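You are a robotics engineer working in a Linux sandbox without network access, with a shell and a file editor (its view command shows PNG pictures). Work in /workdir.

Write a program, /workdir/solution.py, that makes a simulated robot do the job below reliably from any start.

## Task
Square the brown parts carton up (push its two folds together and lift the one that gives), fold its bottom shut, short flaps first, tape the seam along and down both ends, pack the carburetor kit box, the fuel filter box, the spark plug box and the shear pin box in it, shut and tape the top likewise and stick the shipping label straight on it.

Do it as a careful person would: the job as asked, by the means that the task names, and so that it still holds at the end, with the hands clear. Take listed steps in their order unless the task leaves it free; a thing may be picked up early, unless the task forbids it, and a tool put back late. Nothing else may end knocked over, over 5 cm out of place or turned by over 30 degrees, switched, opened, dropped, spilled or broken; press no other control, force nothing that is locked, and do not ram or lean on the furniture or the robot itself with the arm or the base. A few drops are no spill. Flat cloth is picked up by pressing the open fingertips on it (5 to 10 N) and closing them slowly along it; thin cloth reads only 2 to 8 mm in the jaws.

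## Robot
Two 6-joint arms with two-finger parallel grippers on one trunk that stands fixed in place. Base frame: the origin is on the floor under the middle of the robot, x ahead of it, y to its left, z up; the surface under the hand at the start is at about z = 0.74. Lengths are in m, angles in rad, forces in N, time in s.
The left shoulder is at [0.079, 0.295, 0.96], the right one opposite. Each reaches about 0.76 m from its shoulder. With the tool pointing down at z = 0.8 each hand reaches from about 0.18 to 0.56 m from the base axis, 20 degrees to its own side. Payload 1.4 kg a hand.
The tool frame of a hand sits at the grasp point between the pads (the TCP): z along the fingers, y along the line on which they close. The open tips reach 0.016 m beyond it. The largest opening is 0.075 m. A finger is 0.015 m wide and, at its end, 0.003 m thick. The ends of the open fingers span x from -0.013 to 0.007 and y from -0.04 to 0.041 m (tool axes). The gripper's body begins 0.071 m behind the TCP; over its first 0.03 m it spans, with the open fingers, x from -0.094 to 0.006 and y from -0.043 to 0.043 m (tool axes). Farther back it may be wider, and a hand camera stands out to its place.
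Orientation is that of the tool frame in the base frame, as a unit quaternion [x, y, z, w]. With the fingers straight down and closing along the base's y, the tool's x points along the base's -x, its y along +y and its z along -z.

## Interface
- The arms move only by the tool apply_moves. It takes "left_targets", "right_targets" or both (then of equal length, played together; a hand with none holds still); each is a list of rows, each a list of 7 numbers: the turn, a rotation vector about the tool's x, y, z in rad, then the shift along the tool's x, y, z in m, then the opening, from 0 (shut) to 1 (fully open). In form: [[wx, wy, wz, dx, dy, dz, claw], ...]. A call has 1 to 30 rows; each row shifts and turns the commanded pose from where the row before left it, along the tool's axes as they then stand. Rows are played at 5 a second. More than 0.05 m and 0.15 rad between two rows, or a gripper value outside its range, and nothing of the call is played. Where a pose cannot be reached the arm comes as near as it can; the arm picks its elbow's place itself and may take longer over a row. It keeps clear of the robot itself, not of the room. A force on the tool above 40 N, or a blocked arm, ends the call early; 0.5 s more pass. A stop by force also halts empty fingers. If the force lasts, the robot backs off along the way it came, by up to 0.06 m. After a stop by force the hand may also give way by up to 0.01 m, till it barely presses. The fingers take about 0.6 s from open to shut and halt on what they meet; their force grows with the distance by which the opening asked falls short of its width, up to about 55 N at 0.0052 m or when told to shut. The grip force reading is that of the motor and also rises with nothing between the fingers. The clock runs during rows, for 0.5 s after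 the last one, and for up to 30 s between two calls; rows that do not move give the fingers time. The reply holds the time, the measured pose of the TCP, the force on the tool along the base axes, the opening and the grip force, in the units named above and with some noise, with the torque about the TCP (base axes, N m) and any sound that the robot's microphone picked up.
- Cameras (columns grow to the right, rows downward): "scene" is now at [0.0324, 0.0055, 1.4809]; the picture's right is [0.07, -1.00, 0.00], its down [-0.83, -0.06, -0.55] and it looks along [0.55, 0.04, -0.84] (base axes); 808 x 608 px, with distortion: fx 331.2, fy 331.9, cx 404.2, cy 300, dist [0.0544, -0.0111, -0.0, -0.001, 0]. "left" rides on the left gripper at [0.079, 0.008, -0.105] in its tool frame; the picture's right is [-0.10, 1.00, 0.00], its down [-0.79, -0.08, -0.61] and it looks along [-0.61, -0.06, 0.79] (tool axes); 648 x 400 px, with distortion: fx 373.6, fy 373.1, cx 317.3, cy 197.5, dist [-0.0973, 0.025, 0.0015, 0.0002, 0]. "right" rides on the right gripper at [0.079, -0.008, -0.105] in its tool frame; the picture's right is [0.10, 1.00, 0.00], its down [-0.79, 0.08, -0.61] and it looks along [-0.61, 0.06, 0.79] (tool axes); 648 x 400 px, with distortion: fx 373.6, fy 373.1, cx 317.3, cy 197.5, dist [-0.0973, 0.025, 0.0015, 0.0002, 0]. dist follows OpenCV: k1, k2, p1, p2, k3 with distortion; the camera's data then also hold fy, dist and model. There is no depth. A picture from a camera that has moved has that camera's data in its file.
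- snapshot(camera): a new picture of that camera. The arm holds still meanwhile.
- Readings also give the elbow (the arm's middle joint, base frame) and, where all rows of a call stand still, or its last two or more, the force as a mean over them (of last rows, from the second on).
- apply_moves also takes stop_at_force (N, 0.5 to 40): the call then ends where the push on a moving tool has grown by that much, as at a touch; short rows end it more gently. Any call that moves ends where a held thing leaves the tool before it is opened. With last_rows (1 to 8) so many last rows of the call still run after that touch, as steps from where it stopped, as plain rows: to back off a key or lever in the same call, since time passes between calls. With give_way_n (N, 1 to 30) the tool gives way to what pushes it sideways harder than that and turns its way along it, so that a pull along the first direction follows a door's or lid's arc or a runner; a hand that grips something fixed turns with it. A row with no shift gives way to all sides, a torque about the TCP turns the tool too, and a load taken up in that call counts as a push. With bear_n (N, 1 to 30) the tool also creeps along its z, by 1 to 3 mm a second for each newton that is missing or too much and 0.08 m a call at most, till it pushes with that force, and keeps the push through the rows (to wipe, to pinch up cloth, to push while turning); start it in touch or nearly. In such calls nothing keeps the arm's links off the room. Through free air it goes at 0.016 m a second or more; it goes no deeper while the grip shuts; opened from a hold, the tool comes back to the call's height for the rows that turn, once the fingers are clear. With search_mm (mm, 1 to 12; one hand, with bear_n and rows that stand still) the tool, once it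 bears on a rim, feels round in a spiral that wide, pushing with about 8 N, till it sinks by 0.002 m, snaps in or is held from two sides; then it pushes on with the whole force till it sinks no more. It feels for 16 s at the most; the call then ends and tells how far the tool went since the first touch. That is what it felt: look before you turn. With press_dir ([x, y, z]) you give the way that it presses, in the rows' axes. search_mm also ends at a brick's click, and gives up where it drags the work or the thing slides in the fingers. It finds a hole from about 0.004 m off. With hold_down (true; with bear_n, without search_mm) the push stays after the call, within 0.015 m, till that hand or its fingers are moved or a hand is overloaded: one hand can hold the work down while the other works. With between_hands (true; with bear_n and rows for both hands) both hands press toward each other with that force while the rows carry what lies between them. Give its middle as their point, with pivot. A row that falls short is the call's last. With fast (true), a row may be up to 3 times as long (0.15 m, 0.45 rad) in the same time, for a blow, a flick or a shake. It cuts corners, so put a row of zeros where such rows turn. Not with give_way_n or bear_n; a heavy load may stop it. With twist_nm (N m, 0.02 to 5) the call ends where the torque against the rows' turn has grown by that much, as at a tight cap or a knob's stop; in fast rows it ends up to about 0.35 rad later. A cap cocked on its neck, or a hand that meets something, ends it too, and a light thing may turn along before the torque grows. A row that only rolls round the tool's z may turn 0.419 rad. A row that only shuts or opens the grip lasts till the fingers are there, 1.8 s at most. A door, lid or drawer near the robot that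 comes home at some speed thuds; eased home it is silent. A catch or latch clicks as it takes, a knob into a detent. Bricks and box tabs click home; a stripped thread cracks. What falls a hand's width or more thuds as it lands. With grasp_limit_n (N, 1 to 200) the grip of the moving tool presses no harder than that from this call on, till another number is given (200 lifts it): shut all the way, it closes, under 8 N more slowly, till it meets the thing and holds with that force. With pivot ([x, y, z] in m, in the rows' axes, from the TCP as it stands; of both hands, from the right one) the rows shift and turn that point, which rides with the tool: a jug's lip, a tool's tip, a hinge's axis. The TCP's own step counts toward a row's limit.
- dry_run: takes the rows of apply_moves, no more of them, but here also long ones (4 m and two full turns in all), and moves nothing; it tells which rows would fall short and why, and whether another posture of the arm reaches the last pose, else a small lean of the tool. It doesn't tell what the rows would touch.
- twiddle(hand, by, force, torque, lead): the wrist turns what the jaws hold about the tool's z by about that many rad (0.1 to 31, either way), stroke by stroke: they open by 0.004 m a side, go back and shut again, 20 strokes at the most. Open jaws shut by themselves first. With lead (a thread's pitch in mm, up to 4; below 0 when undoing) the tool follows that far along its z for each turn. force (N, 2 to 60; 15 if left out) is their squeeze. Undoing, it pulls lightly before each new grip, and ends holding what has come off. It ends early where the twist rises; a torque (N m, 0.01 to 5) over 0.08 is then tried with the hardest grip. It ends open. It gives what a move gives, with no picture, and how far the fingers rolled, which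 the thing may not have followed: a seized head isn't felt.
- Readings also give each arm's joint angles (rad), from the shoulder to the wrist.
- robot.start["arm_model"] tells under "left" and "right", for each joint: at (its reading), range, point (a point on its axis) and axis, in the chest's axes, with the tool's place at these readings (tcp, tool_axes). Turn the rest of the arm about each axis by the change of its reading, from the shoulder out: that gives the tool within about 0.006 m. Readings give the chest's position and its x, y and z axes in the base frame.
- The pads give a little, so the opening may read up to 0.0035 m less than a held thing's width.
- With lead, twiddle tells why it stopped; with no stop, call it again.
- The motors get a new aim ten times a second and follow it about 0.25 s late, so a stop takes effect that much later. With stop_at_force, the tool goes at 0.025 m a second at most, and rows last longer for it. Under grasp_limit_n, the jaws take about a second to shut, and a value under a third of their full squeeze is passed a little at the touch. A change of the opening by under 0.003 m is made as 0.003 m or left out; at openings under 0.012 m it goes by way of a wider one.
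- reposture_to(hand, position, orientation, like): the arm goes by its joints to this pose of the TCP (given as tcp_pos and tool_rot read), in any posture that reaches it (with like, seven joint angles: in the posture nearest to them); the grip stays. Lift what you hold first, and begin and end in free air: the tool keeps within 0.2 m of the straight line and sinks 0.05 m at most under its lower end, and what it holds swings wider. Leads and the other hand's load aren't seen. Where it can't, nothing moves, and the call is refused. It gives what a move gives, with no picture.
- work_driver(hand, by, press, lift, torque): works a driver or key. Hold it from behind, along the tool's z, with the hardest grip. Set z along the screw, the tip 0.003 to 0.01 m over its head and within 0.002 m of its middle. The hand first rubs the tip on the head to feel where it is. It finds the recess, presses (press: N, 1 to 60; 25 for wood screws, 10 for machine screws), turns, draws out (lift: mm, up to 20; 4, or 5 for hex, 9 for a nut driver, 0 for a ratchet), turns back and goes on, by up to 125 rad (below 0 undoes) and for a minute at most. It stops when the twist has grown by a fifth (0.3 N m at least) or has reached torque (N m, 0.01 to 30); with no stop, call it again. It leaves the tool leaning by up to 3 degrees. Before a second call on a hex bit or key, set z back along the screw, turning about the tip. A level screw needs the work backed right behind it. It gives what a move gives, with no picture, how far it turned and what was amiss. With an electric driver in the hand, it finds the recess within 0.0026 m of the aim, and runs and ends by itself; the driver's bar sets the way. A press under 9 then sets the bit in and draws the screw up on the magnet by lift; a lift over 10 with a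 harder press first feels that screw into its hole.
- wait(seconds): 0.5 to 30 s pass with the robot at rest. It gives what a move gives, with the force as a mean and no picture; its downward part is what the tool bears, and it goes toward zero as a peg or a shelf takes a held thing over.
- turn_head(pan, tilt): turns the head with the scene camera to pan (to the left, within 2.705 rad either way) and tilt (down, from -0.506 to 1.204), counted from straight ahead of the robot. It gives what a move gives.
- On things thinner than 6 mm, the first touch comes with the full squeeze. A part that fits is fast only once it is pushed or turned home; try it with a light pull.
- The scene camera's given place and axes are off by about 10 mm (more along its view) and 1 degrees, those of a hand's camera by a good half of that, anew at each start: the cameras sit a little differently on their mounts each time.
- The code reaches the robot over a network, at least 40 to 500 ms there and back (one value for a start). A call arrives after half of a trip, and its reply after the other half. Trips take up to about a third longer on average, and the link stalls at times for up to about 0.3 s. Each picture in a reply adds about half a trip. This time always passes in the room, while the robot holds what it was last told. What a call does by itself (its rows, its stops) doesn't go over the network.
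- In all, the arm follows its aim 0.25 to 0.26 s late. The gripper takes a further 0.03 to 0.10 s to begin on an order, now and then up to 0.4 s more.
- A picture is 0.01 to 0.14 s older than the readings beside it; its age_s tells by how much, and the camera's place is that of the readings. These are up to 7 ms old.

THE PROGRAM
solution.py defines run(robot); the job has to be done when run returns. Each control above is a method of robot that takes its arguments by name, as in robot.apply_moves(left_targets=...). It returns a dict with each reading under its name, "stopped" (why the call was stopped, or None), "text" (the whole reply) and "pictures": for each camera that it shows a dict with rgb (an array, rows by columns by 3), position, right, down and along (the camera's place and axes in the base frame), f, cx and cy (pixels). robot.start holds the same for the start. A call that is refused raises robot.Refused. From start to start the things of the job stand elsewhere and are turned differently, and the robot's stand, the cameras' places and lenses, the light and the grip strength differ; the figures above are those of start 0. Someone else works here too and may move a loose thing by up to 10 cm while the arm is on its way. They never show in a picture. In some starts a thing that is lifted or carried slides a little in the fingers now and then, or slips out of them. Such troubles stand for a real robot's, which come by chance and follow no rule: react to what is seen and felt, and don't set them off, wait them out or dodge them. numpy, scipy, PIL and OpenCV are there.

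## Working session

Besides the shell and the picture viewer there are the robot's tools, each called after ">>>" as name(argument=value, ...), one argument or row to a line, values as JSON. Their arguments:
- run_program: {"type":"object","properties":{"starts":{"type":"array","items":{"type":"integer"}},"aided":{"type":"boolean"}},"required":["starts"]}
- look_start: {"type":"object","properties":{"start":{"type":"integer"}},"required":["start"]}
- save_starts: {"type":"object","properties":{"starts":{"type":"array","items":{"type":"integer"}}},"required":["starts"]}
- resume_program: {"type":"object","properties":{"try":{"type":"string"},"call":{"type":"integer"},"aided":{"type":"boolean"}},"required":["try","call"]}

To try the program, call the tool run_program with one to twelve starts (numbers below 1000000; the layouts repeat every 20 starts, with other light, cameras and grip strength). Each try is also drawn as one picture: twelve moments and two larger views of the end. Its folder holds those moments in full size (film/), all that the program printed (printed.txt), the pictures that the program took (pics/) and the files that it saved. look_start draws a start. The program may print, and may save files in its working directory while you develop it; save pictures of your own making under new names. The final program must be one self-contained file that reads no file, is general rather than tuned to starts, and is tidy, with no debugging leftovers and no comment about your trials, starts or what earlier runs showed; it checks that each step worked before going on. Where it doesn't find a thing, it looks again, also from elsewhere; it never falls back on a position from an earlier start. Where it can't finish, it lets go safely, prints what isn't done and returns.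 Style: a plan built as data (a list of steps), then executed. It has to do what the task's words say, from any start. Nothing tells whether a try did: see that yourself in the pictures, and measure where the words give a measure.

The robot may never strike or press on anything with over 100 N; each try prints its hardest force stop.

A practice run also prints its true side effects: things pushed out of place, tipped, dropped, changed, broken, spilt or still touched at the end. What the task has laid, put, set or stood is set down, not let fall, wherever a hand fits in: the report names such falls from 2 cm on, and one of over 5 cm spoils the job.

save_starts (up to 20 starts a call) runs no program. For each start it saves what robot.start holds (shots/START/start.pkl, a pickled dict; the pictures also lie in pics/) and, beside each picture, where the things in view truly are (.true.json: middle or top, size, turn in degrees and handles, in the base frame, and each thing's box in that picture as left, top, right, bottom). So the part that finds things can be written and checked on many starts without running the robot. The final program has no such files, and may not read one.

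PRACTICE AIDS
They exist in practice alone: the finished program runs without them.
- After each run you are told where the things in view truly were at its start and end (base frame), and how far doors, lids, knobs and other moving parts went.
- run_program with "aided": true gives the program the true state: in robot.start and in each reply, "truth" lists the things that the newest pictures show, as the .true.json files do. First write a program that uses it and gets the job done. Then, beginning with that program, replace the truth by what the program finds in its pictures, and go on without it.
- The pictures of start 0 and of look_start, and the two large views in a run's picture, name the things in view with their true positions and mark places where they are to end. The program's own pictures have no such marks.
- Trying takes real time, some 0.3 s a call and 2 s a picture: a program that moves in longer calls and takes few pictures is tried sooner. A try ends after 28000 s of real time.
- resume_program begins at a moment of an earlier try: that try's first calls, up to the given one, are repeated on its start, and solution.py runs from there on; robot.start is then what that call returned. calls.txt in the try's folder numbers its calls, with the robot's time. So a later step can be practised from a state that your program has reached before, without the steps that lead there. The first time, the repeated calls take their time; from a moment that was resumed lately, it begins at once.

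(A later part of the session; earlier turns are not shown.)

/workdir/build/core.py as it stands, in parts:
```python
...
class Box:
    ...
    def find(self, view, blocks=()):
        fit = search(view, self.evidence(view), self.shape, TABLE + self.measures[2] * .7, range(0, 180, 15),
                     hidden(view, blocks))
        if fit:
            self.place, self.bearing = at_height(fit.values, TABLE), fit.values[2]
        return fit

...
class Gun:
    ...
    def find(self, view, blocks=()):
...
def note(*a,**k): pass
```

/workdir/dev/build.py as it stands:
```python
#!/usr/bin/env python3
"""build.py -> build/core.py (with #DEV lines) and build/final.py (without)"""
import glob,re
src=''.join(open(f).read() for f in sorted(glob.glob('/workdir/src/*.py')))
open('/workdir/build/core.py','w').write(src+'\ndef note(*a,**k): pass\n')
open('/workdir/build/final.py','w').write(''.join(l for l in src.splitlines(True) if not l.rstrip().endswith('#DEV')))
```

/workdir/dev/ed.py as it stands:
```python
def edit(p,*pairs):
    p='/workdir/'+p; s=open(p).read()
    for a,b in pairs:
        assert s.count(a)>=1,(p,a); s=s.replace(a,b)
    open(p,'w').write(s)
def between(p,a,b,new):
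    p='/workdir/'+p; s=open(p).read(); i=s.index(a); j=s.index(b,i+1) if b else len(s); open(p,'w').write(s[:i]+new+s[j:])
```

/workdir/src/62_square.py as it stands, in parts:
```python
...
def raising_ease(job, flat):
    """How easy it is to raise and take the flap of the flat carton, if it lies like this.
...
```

```bash
cd /workdir; cat src/66_tape.py
```

```text
# ---------------------------------------------------------------------------------------------
# The tape gun
# ---------------------------------------------------------------------------------------------

@dataclass
class GunGrip:
    """A grip on the gun's handle: the fingertips' place and the hand's axes, in the gun's axes."""
    tip: np.ndarray
    turn: np.ndarray

    def own(self, point):
        """A point of the gun in the tool frame."""
        return (point - self.tip) @ self.turn + TIP

    def goal(self, roller, axes, grip=0, **more):
        return Goal(roller, axes @ self.turn, grip, at=self.own(Gun.ROLLER), **more)

    def lying(self, gun, rise=0., grip=0, **more):
        return self.goal(gun.point(Gun.ROLLER + Z * rise), spin(Z, gun.bearing), grip, **more)

    def ease(self, arm, gun, blocks=()):
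        return min(arm.comfort(self.lying(gun, rise, .8), blocks) for rise in (0, .07))

    def load(self):
        balls = np.r_[ball_row(-.05 * X, .05 * X, .016, 5), ball_row(vec(.18, -.02, 0), Gun.ROLLER, .024, 3),
                      [[*(Gun.ROLL + .03 * level(angle)), .028] for angle in range(0, 360, 60)]]
        return Load(np.c_[self.own(balls[:, :3]), balls[:, 3]], Gun.WEIGHT, self.own(Gun.BALANCE))


# The gun can be reached as it lies only with the first grip, and can tape only with the second.
TURNING_GRIP = GunGrip(vec(0, 0, -.022), tool(0, 0))
TAPING_GRIP = GunGrip(vec(.05, 0, -.022), tool(0, 8, 180))


def grip_gun(job, hold):
    """Take the gun by its handle and lift it off the table."""
    body, gun = job.body, job.gun
    right = body.right
    job.find(gun)
    job.travel(right, hold.lying(gun, .07, .8))
    job.confirm(gun)
    body.go(right, hold.lying(gun, .03, .8))
    body.go(right, hold.lying(gun, 0, .8), step=.012)
    body.set_grip(right, 0, grasp_limit_n=200)
    if not .015 < right.opening < .027:
        raise Trouble('the handle of the tape gun is not between the fingers')
    right.load, right.put_back = hold.load(), partial(lay_gun, job, hold, replace(gun))
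    job.gun_home = job.gun_home or replace(gun)
    body.go(right, hold.lying(gun, .01), hold.lying(gun, .045), right.ease(hold.lying(gun, .11)), step=.015)
    note('gun', DEV.gun_error(right, hold))  #DEV


def lay_gun(job, hold, spot):
    """Lay the gun down at a spot and take the hand away."""
    body, right = job.body, job.body.right
    body.travel(right, hold.lying(spot, .11), job.blocks(job.gun))
    body.go(right, hold.lying(spot, .045), step=.015)
    body.go(right, hold.lying(spot, .01), hold.lying(spot, -.002, bearing_load=False), step=.008)
    here = right.here()
    body.release(right, .8)
    job.gun.place, job.gun.bearing = spot.place, spot.bearing
    body.go(right, here.shifted(Z * .02), right.ease(here.shifted(Z * .09)))
    job.park(right)


def turning_spot(job):
    """A free spot near its own where the gun, turned crosswise, can be taken with either grip."""
    home, right = job.gun_home, job.body.right
    blocks = job.blocks(job.gun) + [upright(job.poses['working'][0], 0, .3, .36, .01)]
    spots = []
    for ahead in np.arange(-.14, .03, .02):
        for aside in np.arange(-.16, .05, .02):
            for bearing in home.bearing + np.arange(-150, -70, 10):
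                roll = home.point(Gun.ROLL + vec(ahead, aside, 0))
                spots.append(Gun(roll - spin(Z, bearing) @ Gun.ROLL, bearing))

    def merit(spot):
        room = min(job.table.inset(np.array([spot.place, spot.middle])) - .02,
                   *(spot.block().floor_gap(block) for block in blocks))
        if room < 0:
            return room - 1
        reach = min(hold.ease(right, spot, blocks) for hold in (TURNING_GRIP, TAPING_GRIP))
        return min(reach, 10 * room, .3) - .3 * size(spot.middle - home.middle)

    return max(spots, key=merit)


def turn_gun(job):
    """Lay the gun so that it can be taken for taping, unless it lies so already."""
    job.find(job.gun)
    if job.gun_spot and TAPING_GRIP.ease(job.body.right, job.gun) > 0:
        return
    grip_gun(job, TURNING_GRIP)
    job.gun_spot = job.gun_spot or turning_spot(job)
    lay_gun(job, TURNING_GRIP, job.gun_spot)


def return_gun(job):
    grip_gun(job, TURNING_GRIP)
    lay_gun(job, TURNING_GRIP, job.gun_home)
    job.find(job.gun)
    if size(job.gun.block().middle - job.gun_home.block().middle) > .032 or abs(
            job.gun.bearing - job.gun_home.bearing) > 15:
        raise Trouble('the tape gun is not back in its place')


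class Taping:
    """One run of the gun's roller: up the far end, along the seam and down the near end.

    The roller's place is counted along, across and up from the middle of the carton's upper face.
    `lean` is how far the handle leans toward the robot. Tape is heard to rip off the roll wherever
    it takes, and to snap where it is cut.
    """
    END, RADIUS = Carton.LENGTH / 2 + Carton.BOARD, .013
    WALL, START, FINISH = END + RADIUS, -.049, -.053

    def __init__(self, job):
        self.job, self.body, self.carton = job, job.body, job.carton
        self.bias = vec(0, -.004, -.011)    # what the roller's place reads too much; the gun settles in the grip
        self.trim = NOTHING                 # added to the commands, to make up for the joints' friction
        self.hold = None                    # the left hand's goal
        self.rips = self.snaps = 0

    def roller(self):
        offset = self.body.right.point(TAPING_GRIP.own(Gun.ROLLER)) - self.carton.point(0, 0, 0)
        return offset @ spin(Z, self.carton.bearing) - self.bias

    def touching(self, axis, value):
        """The roller touches the carton, so along this axis its place is known."""
        self.bias = self.bias + axis * (self.roller() @ axis - value)

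    def goal(self, along, up, lean, ahead=0., down=0.):
        carton = self.carton
        return TAPING_GRIP.goal(carton.point(*(self.bias + self.trim + (along, 0, up))),
                                spin(Z, carton.bearing) @ spin(Y, -lean) @ np.c_[-Z, X, -Y],
                                push=carton.along * ahead - Z * down)

    def roll(self, along, up, lean, ahead=0., down=0., step=.008):
        """Move the roller while it pushes; the left hand pushes back."""
        free = vec(0, 1, down == 0)
        self.trim = self.trim * free
        goals = {self.body.right: [self.goal(along, up, lean, ahead, down)]}
        if self.hold:
            goals[self.body.left] = [replace(self.hold, push=self.hold.push - self.carton.along * ahead * .7)]
        self.body.heard = ''
        self.body.move(goals, step=step)
        self.trim = (self.trim + (vec(0, 0, up) - self.roller()) * free * (0, .7, .5)).clip(-.02, .02)
        self.rips += self.body.heard.count('rip')
        self.snaps += self.body.heard.count('snap')
        note('roller', self.roller(), DEV.true_roller(self), self.trim[1:])  #DEV

    def straddle(self):
        """The open left hand presses both long flaps shut, near the end that is taped last.

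        Its fingers then close in toward the seam, where they have more leverage.
        """
        body, carton = self.body, self.carton
        press = Goal(carton.point(-.07, 0, 0), tool(carton.bearing, 38), 1)
        gaping = Z * .06 * cos(min(90, *carton.flaps[2:]))
        self.job.travel(body.left, press.shifted(Z * .09))
        body.go(body.left, press.shifted(gaping), press.shifted(.4 * gaping, push=-8 * Z),
                press.shifted(.2 * gaping, push=-11 * Z), step=.012)
        for grip in np.linspace(.9, .45, 6):
            centring = (300 * at_height(press.place - body.left.point(), 0)).clip(-2.5, 2.5)
            body.go(body.left, *[replace(press, grip=grip, push=centring - 12 * Z)] * 2, step=.012)
        self.hold = replace(press, grip=grip, push=-12 * Z)
        note('straddle', (body.left.point() - press.place) @ spin(Z, carton.bearing))  #DEV
        seen = replace(carton, flaps=np.full(4, 90.))
        if seen.find(body.look(), clutter=self.job.clutter).quality > .85 and size(seen.place - carton.place) < .015:
            note('shifted', (seen.place - carton.place) @ spin(Z, carton.bearing), float(seen.bearing - carton.bearing))  #DEV
            carton.place, carton.bearing = seen.place, seen.bearing

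    def start(self):
        """Bring the roller against the far end, and press till the tape takes there."""
        self.body.travel(self.body.right, self.goal(self.WALL + .035, .05, 5), self.job.blocks(self.job.gun))
        self.roll(self.WALL + .03, self.START + .008, 2, step=.02)
        for along in np.arange(self.WALL + .005, self.WALL - .07, -.012):
            self.roll(along, self.START, 2)
            if self.roller()[0] - along > .016:
                break
        else:
            raise Trouble('the roller does not meet the far end of the carton')
        for force, rise in zip((7, 7, 7.5, 8, 8.5), np.linspace(.004, .012, 5)):
            self.touching(X, self.WALL)
            self.roll(self.WALL, self.START + rise, 2, -force)
            if self.rips:
                return force
        raise Trouble('the tape does not take on the far end')

    def far_end(self, force):
        self.touching(X, self.WALL)
        up = self.roller()[2]
        while self.roller()[0] > self.WALL - .02:
            up += .01 if up < -.02 else .005
            if up > .045:
                raise Trouble('the roller does not get over the far edge of the carton')
            push = np.interp(self.roller()[2], (-.013, -.005), (force, 3))
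            self.roll(self.WALL, up, np.interp(up, (-.03, .03), (2, 10)), -push)
        if self.rips < 2:
            raise Trouble('the tape does not run up the far end')
        self.roll(min(self.roller()[0], .095), self.RADIUS, 12, 0, 7)
        if abs(self.roller()[2] - self.RADIUS) > .018:
            raise Trouble('the roller is not on top of the carton')
        self.touching(Z, self.RADIUS)
        note('bias', self.bias)  #DEV

    def seam(self):
        body, carton = self.body, self.carton
        for along in (.07, .045, .02):
            if along < self.roller()[0]:
                self.roll(along, self.RADIUS, 13, -1, 7)
        here, self.hold = body.left.here(), None
        body.go(body.left, here, *[here.shifted(spin(Z, carton.bearing) @ step) for step in (
            vec(-.02, 0, .015), vec(-.05, 0, .03), vec(-.06, .05, .05), vec(-.03, .18, .06))], step=.015)
        for along, lean in ((-.01, 14), (-.04, 19), (-.065, 32), (-.085, 48)):
            self.roll(along, self.RADIUS, lean, -1, 7)

    def near_edge(self):
        """The left hand braces the carton while the roller drops over its near edge."""
        body, carton = self.body, self.carton
        brace = Goal(carton.point(.045, .022, 0), tool(carton.bearing - 42, 29, -30), 0)
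        body.go(body.left, body.left.ease(brace.shifted(carton.across * .08 + Z * .07)), brace.shifted(Z * .025))
        self.hold = replace(brace, push=-9 * Z)
        body.go(body.left, brace, self.hold, step=.012)
        self.bias = self.bias - .003 * Y
        self.roll(-.095, self.RADIUS, 48, 0, 6)
        self.touching(Z, self.RADIUS)
        along = self.roller()[0]
        while self.roller()[2] > self.RADIUS - .006 and along > -.17:
            along -= .005
            self.roll(along, self.RADIUS, 48, 0, np.interp(along, (-.118, -.106), (3.5, 6)))
        for _ in range(4):
            self.roll(min(-self.WALL, self.roller()[0]), -.018, 48)
            if self.roller()[2] < -.013:
                return
        raise Trouble('the roller does not get down over the near edge of the carton')

    def near_end(self):
        """Roll down the near end, and bring the blade in to cut the tape."""
        body, rips = self.body, self.rips
        self.roll(-self.WALL, -.018, 48, 3)
        for up in (-.018, -.03, -.042, self.FINISH):
            self.roll(-self.WALL, up, 48, 7)
        torn, depth = self.snaps, self.roller()[2]
        for lean in (40, 32, 24):
            if self.snaps == torn:
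                self.roll(-self.WALL, self.FINISH, lean, 5)
        self.roll(-self.WALL - .03, -.045, 30)
        here, self.hold = body.left.here(), None
        body.go(body.left, here, body.left.ease(here.shifted(self.carton.across * .06 + Z * .06)), step=.02)
        self.job.park(body.left)
        self.roll(-self.WALL - .035, .06, 22, step=.02)
        if torn or self.rips < rips + 2 or depth > -.035:
            raise Trouble('the tape does not run in one piece down the near end')


def take_gun(job):
    keep_in_place(job, 'working', .018, (-3, 8))
    grip_gun(job, TAPING_GRIP)


def tape(job):
    run = Taping(job)
    run.straddle()
    run.far_end(run.start())
    job.body.look()  #DEV
    run.seam()
    job.body.look()  #DEV
    run.near_edge()
    run.near_end()
    job.body.look()  #DEV


def put_gun(job):
    if job.body.right.load:
        lay_gun(job, TAPING_GRIP, job.gun_spot)


def check_tape(job):
    carton = job.see_carton([90] * 4)
    if not carton.shows_tape(job.view, np.linspace(-.085, .085, 10), carton.point(0, 0, -.003)[2]).all():
        raise Trouble('the tape does not run all along the seam')
```

```bash
cd /workdir; cat src/62_square.py src/68_turn.py; cat solution.py
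```

```text
# ---------------------------------------------------------------------------------------------
# Squaring the carton
# ---------------------------------------------------------------------------------------------

NAIL = vec(0, WIDEST / 2, .016)      # the inner face of one open fingertip
PINNING = 16


def pin_and_nail(flat):
    return (Goal(flat.point(.015, -.03, .012), tool(flat.bearing - 88, 33, -85), 0),
            Goal(flat.point(-.155, -.075, 0), tool(flat.bearing + 15, 28, -76), 1, at=NAIL))


def raising_ease(job, flat):
    """How easy it is to raise and take the flap of the flat carton, if it lies like this.

    Turned to the right, it brings the two hands too near each other.
    """
    (left, right), (pin, nail), blocks = job.body.arms, pin_and_nail(flat), job.blocks(job.flat)
    hold = flap_hold(flat.point(-.053, .03, .009), spin(Z, flat.bearing), 44, grip=.85)
    return min(10 * job.table.inset(nail.place), (flat.bearing + 19) / 40,
               left.comfort(replace(pin, push=-PINNING * Z), blocks),
               *(right.comfort(goal, blocks) for goal in (nail, replace(nail, push=-5 * Z), nail.shifted(Z * .05),
                                                          hold, hold.shifted(-hold.turn[:, 2] * .055))))


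def drag_flat(job, spot):
    """Press a fingertip of each hand on the flat carton and slide it to a spot."""
    body, flat, blocks = job.body, job.flat, job.blocks(job.flat)
    count = 2 + int(flat.way_to(spot) / .03)
    poses = [flat.toward(spot, share) for share in np.linspace(0, 1, count)]

    def track(arm, ahead, aside, bearing, tilt, roll):
        points = np.array([pose.point(ahead, arm.side * aside, .011) for pose in poses])
        pull = 2.8 * unit(points[-1] - points[0] + 1e-6)
        return [Goal(point, tool(-arm.side * bearing, tilt, -arm.side * roll), 0, pull - 8 * Z) for point in points]

    def easiest(arm, ahead):
        """A fingertip only grips while it leans by no more than 30 degrees."""
        tracks = [track(arm, ahead, aside, *turn) for aside in (.085, .12, .06) for turn in (
            (0, 10, 0), (20, 20, 0), (20, 30, 0), (50, 30, 0), (50, 30, 85), (80, 30, 85))]
        return max(((min(arm.comfort(goal, blocks) for goal in (goals[0], goals[-1])), goals) for goals in tracks),
                   key=lambda pair: min(.3, pair[0]))

    both = max(([easiest(arm, ahead) for arm in body.arms] for ahead in (0, .04, -.04, .09, -.085)),
               key=lambda pairs: min(.3, pairs[0][0], pairs[1][0]))
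    tracks = {arm: goals for arm, (_, goals) in zip(body.arms, both)}
    note('drag', spot.place, float(spot.bearing), both[0][0], both[1][0])  #DEV
    for arm, goals in tracks.items():
        job.travel(arm, goals[0].shifted(Z * .04, push=NOTHING))
    job.confirm(flat)
    body.move({arm: [replace(goals[0], push=push) for push in (NOTHING, -8 * Z)] for arm, goals in tracks.items()}, step=.01)
    lag = dict.fromkeys(tracks, NOTHING)
    for k in [*range(1, count), -1]:
        body.move({arm: [goals[k].shifted(lag[arm])] for arm, goals in tracks.items()}, step=.01)
        misses = {arm: goals[k].place - arm.point() for arm, goals in tracks.items()}
        if any(size(miss) > .03 or miss[2] > .011 for miss in misses.values()):
            break
        lag = {arm: (lag[arm] + .6 * at_height(miss, 0)).clip(-.02, .02) for arm, miss in misses.items()}
    body.move({arm: [arm.here(), arm.here().shifted(Z * .05)] for arm in tracks}, step=.015)
    flat.place, flat.bearing = spot.place, spot.bearing
    job.park()


def place_flat(job):
    """Slide the flat carton to where both hands can work on it."""
    flat, blocks = job.flat, job.blocks(job.flat)

    def room(spot):
        return min(spot.block().floor_gap(block) for block in blocks if block.half[2])

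    def merit(spot):
        if room(spot) < .005:
            return room(spot) - 1
        squeeze = min(room(flat), room(spot), .015) - min(room(flat.toward(spot, share)) for share in (.25, .5, .75))
        return min(raising_ease(job, spot), 10 * room(spot) + .1, .35) - .6 * flat.way_to(spot) - 30 * max(0, squeeze)

    for _ in range(4):
        job.find(flat)
        note('ease', raising_ease(job, flat))  #DEV
        if raising_ease(job, flat) > .13:
            return
        drag_flat(job, max((FlatCarton(vec(x, y, TABLE), bearing) for x in np.arange(.38, .49, .015)
                            for y in np.arange(-.14, .13, .02) for bearing in range(-12, 19, 5)), key=merit))
    raise Trouble('the flat carton cannot be brought within reach')


def meet_edge(body, flat, nail):
    """Bring the fingertip against the flap, or under it if it is partly raised; returns where its crease is.

    The fingertip would stick on the table, so it skims just above.
    """
    right, ahead, floor = body.right, level(flat.bearing), body.right.point(NAIL)[2] - TABLE
    body.creep(right, *[replace(nail, place=flat.point(back, -.075, floor + .004))
                        for back in (-.155, -.15, -.143, -.136, -.129, -.122)])
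    body.go(right, replace(nail, place=at_height(right.point(NAIL), TABLE + floor + .002), push=5 * ahead - Z), step=.006)
    miss = right.point(NAIL) - flat.point(-.128, -.075, floor)
    note('edge', floor, miss @ ahead, miss[2])  #DEV
    if miss @ ahead < -.018:
        raise Trouble('the fingertip does not reach the edge of the flap')
    if miss @ ahead > .016 or miss[2] > .009:
        return flat.point(-.053, -.075, floor + .004)
    return right.point(NAIL) + ahead * Carton.FLAP


def raise_flap(job):
    """The left hand pins the flat carton, and a right fingertip bends its upper bottom flap up."""
    body, flat = job.body, job.flat
    left, right = body.arms
    place_flat(job)
    ahead, (pin, nail) = level(flat.bearing), pin_and_nail(flat)
    job.travel(left, pin.shifted(Z * .04))
    job.travel(right, nail.shifted(Z * .04))
    job.confirm(flat)
    body.move({left: [pin, replace(pin, push=-PINNING * Z)], right: [nail, replace(nail, push=-5 * Z)]}, step=.01)
    pin = replace(pin, place=left.point())
    body.go(left, replace(pin, push=-PINNING * Z - 2 * ahead))
    crease, force, last = meet_edge(body, flat, nail), 7, None

    def ray(angle):
        return Z * sin(angle) - ahead * cos(angle)

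    for _ in range(14):
        reached = atan((right.point(NAIL) - crease)[2], (crease - right.point(NAIL)) @ ahead)
        note('flap', reached, size(right.point(NAIL) - crease), force)  #DEV
        if last is not None and last < 25 and reached > last + 35 and size(right.point(NAIL) - crease) > .065:
            raise Trouble('the fingertip has slipped off the flap')
        if reached > 70:
            break
        if last is not None and reached - last < 5:
            force = min(force + 1, 14)
        last, target = reached, min(reached + 12, 74)
        push = force * ray((reached + target) / 2 + 90) - 4 * ray((reached + target) / 2)
        try:
            body.move({left: [replace(pin, push=at_height(-.6 * push, -PINNING))],
                       right: [replace(nail, place=crease + Carton.FLAP * ray(target), push=push)]}, step=.01)
        except Trouble:
            if reached < 50:
                raise
            break
    body.move({left: [replace(pin, push=-10 * Z), pin.shifted(Z * .02)],
               right: [replace(nail, place=flat.point(back, -.075, up)) for back, up in ((-.11, .06), (-.15, .05))]},
              step=.015)
    body.go(left, pin.shifted(vec(0, .15, .13)))
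    body.go(right, replace(nail, place=flat.point(-.16, -.10, .13)))
    job.park()
    body.look()


def flap_hold(corner, wall, angle, **more):
    """The right hand on the raised flap, given the left end of its crease and its wall's axes."""
    inward = wall @ vec(cos(angle), 0, -sin(angle))
    return Goal(corner - wall[:, 1] * .095 - inward * .043, frame(inward, -wall[:, 1]), **more)


def pinch_flap(job):
    body, flat = job.body, job.flat
    right = body.right
    hold = flap_hold(flat.point(-.053, .03, .009), spin(Z, flat.bearing), 44, grip=.85)
    job.travel(right, hold.shifted(-hold.turn[:, 2] * .055))
    body.look(right)  #DEV
    body.go(right, hold, step=.01)
    body.set_grip(right, 0, grasp_limit_n=200)
    body.look(right)  #DEV
    if not .0012 < right.opening < .009:
        raise Trouble('the flap is not between the fingers')
    right.put_back = partial(lay_flat, body, hold)


def lay_flat(body, hold):
    right = body.right
    if right.opening > .001:
        body.go(right, hold.shifted(Z * .08, grip=0), replace(hold, grip=0), step=.015)
    body.release(right, hold.grip)
    body.go(right, right.here().shifted(-right.turn()[:, 2] * .055), step=.015)


def unfolding(share):
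    """The held wall's corner and axes, and the axes of the wall beside it, part way through."""
    def part(first, last):
        return first + (last - first) * share

    beside = spin(Z, part(5, 50)) @ spin(Y, part(8, 34)) @ spin(X, -part(12, 16))
    corner = vec(part(.33, .45), part(-.06, -.01), part(.96, 1.09) + .4 * share * (1 - share))
    return corner, beside @ spin(X, 176 * share), beside


def unfold(job):
    """Lift the carton by the flap and roll it against the left hand, so that its folds close in."""
    body = job.body
    left, right = body.arms

    def hands(share, lead):
        corner, wall, beside = unfolding(share)
        post = Goal(corner + beside @ vec(.035, .105, .005 - lead), tool(-62 - 6 * share, 46 + 20 * share, -45), 0)
        return post, flap_hold(corner, wall, 36, grip=0)

    post, hold = hands(0, -.05)
    body.go(right, right.here().shifted(Z * .08), hold)
    body.travel(left, post.shifted(vec(0, .08, .03)), job.blocks())
    body.go(left, post)
    for shares in ((0, .1, .2, .3), (.4, .5, .6), (.7, .8, .9, 1)):
        posts, holds = zip(*[hands(share, .015 * share) for share in shares])
        body.move({left: posts, right: holds}, step=.02)
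        body.look()  #DEV
    post, hold = hands(1, .04)
    body.go(left, post, step=.01)
    body.wait(4)
    body.look()  #DEV
    corner, _, beside = unfolding(1)
    body.go(left, *[replace(post, place=corner + beside @ spin(X, angle) @ vec(.035, .105, .005)) for angle in (20, 40)],
            Goal(vec(.38, .2, 1.15), tool(-50, 70, -45)), step=.02)
    job.park(left)
    body.look()  #DEV


def stand_up(job):
    """Stand the squared carton bottom up, bend the held flap straight again and let go."""
    body = job.body
    right = body.right
    carton = Carton(*job.poses['working'], np.zeros(4))
    wall = np.c_[-Z, carton.along, -carton.across]
    corner = carton.point(Carton.LENGTH / 2, -Carton.WIDTH / 2, -Carton.BOARD)
    start, lying, _ = unfolding(1)
    body.go(right, *[flap_hold(start + (corner + Z * .035 - start) * share, blend(lying, wall, share), 36)
                     for share in (.25, .5, .75, 1)])
    body.look()  #DEV
    body.go(right, flap_hold(corner - Z * .005, wall, 35), step=.01)
    right.put_back = None
    corner = corner - Z * .005 + right.point() - flap_hold(corner - Z * .005, wall, 35).place
    body.go(right, *[flap_hold(corner, wall, angle, push=-5 * Z) for angle in (35, 25, 15, 5)], step=.01)
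    body.look()  #DEV
    here = right.here()
    body.go(right, here)
    body.set_grip(right, .8)
    body.go(right, here.shifted(Z * .03), here.shifted(vec(-.01, -.03, .06)), step=.015)
    job.carton = carton
    job.park()
    job.see_carton()


# ---------------------------------------------------------------------------------------------
# Carrying the carton between both hands
# ---------------------------------------------------------------------------------------------

def palm(arm, place, bearing, pitch, out=0., squeeze=0., lift=0.):
    """An open hand with the outer face of a finger flat on a long wall of a carton at this place.

    To stand farther `out`, it closes its fingers, which spares it room on its other side.
    """
    outward, closed = level(bearing + 90) * arm.side, max(0, out - .012)
    return Goal(place + outward * (Carton.WIDTH / 2 + Carton.BOARD + out - closed),
                tool(bearing, pitch) @ spin(X, 18 * arm.side), 1 - 2 * closed / WIDEST,
                Z * lift - outward * squeeze, vec(-.022, -arm.side * .052, -.02))


def carry(job, height, pitch, path, squeeze=7):
    """Squeeze the carton between both hands, take it through (place, bearing, pitch) and let go."""
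    body, carton = job.body, job.carton
    start = at_height(carton.place, height), carton.bearing

    def hands(*poses, step=.012):
        body.move({arm: [palm(arm, *pose) for pose in poses] for arm in body.arms}, step=step, swing=.1)

    def palms():
        return np.array([arm.point(palm(arm, *start, 0).at) for arm in body.arms])

    for arm in body.arms:
        job.travel(arm, palm(arm, start[0] + Z * .02, start[1], min(pitch, 45), .045))
    hands((*start, pitch, .04), step=.025)
    hands((*start, pitch, .025), (*start, pitch, .012), (*start, pitch, .005), (*start, pitch, 0, squeeze))
    body.look()  #DEV
    offset = palms().mean(0) - start[0]
    for pose in path[:-1]:
        note('span', size(np.subtract(*palms())))  #DEV
        if not .135 < size(np.subtract(*palms())) < .185:
            raise Trouble('the carton is not between the hands')
        hands((*pose, 0, squeeze, .5))
    body.look()  #DEV
    place, bearing, pitch = path[-1]
    carton.place, carton.bearing = at_height(place, TABLE), bearing
    place = place + at_height(place + offset - palms().mean(0), 0).clip(-.015, .015)
    note('lag', offset, place - path[-1][0])  #DEV
    hands((place + Z * .015, bearing, pitch, 0, squeeze, .5), (place - Z * .006, bearing, pitch, 0, squeeze))
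    hands((place, bearing, pitch, .012), (place, bearing, pitch, .045))
    hands((place + Z * .02, bearing, max(pitch, 16), .045), step=.025)


def shift_carton(job, purpose):
    """Bring the carton to its pose for a purpose."""
    (place, bearing), carton = job.poses[purpose], job.see_carton()
    height = max(carton.middle[2] + .008, TABLE + .082)
    carry(job, height, 16, [(at_height(carton.place + (place - carton.place) * share, height + .018 * (share < 1)),
                             carton.bearing + (bearing - carton.bearing) * share, 16) for share in (0, .5, .99, 1)])
    job.park()
    job.see_carton()


def keep_in_place(job, purpose='working', distance=.025, angles=(-4, 6)):
    """Find the carton, and bring it back to its pose if it has strayed."""
    (place, bearing), carton = job.poses[purpose], job.see_carton()
    if size(carton.place - place) > distance or not angles[0] < carton.bearing - bearing < angles[1]:
        shift_carton(job, purpose)
    return carton


def count_quarters(job):
    """See how far the carton has been tipped. Its outline hardly tells, but the tape on its upper face does."""
    carton = job.carton
    carton.quarters = 2
    middle, far = job.see_carton([0] * 4).shows_tape(job.view, (-.03, .075), TABLE + .183)
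    carton.quarters, carton.flaps = (0, np.full(4, 90.)) if middle else (1 if far else 2, np.zeros(4))
    return carton.quarters


def quarter_turn(job, quarters):
    """Tip the carton a quarter turn away from the robot, in the air."""
    if count_quarters(job) >= quarters:
        return
    (place, bearing), carton = job.poses['turning'], keep_in_place(job, 'turning', .045, (-12, 12))
    low, high, end = ((.865, .925, .849), (.86, .90, .80))[carton.quarters]
    path = [(at_height(carton.place, (low + high) / 2), carton.bearing, 68)]
    path += [(at_height(place, high), bearing, pitch) for pitch in (56, 37, 19, 0)]
    carry(job, low, 68, path + [(at_height(place, end), bearing, -17)], 9)
    job.park()
    if count_quarters(job) < quarters:
        raise Trouble('the carton has swung back between the hands')


import sys; sys.path.insert(0,'/workdir/dev'); import harness
def run(robot): harness.run(robot)
```

```bash
cd /workdir; dev/py <<'EOF'
from ed import *
edit('src/62_square.py',
("""    for _ in range(4):
        job.find(flat)
        note('ease', raising_ease(job, flat))  #DEV
        if raising_ease(job, flat) > .13:
""","""    for wanted in (.13, .11, .07, .03):
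        job.find(flat)
        note('ease', raising_ease(job, flat))  #DEV
        if raising_ease(job, flat) > wanted:
"""))
EOF
python3 dev/build.py; cat solution.py
```

```text
import sys; sys.path.insert(0,'/workdir/dev'); import harness
def run(robot): harness.run(robot)
```

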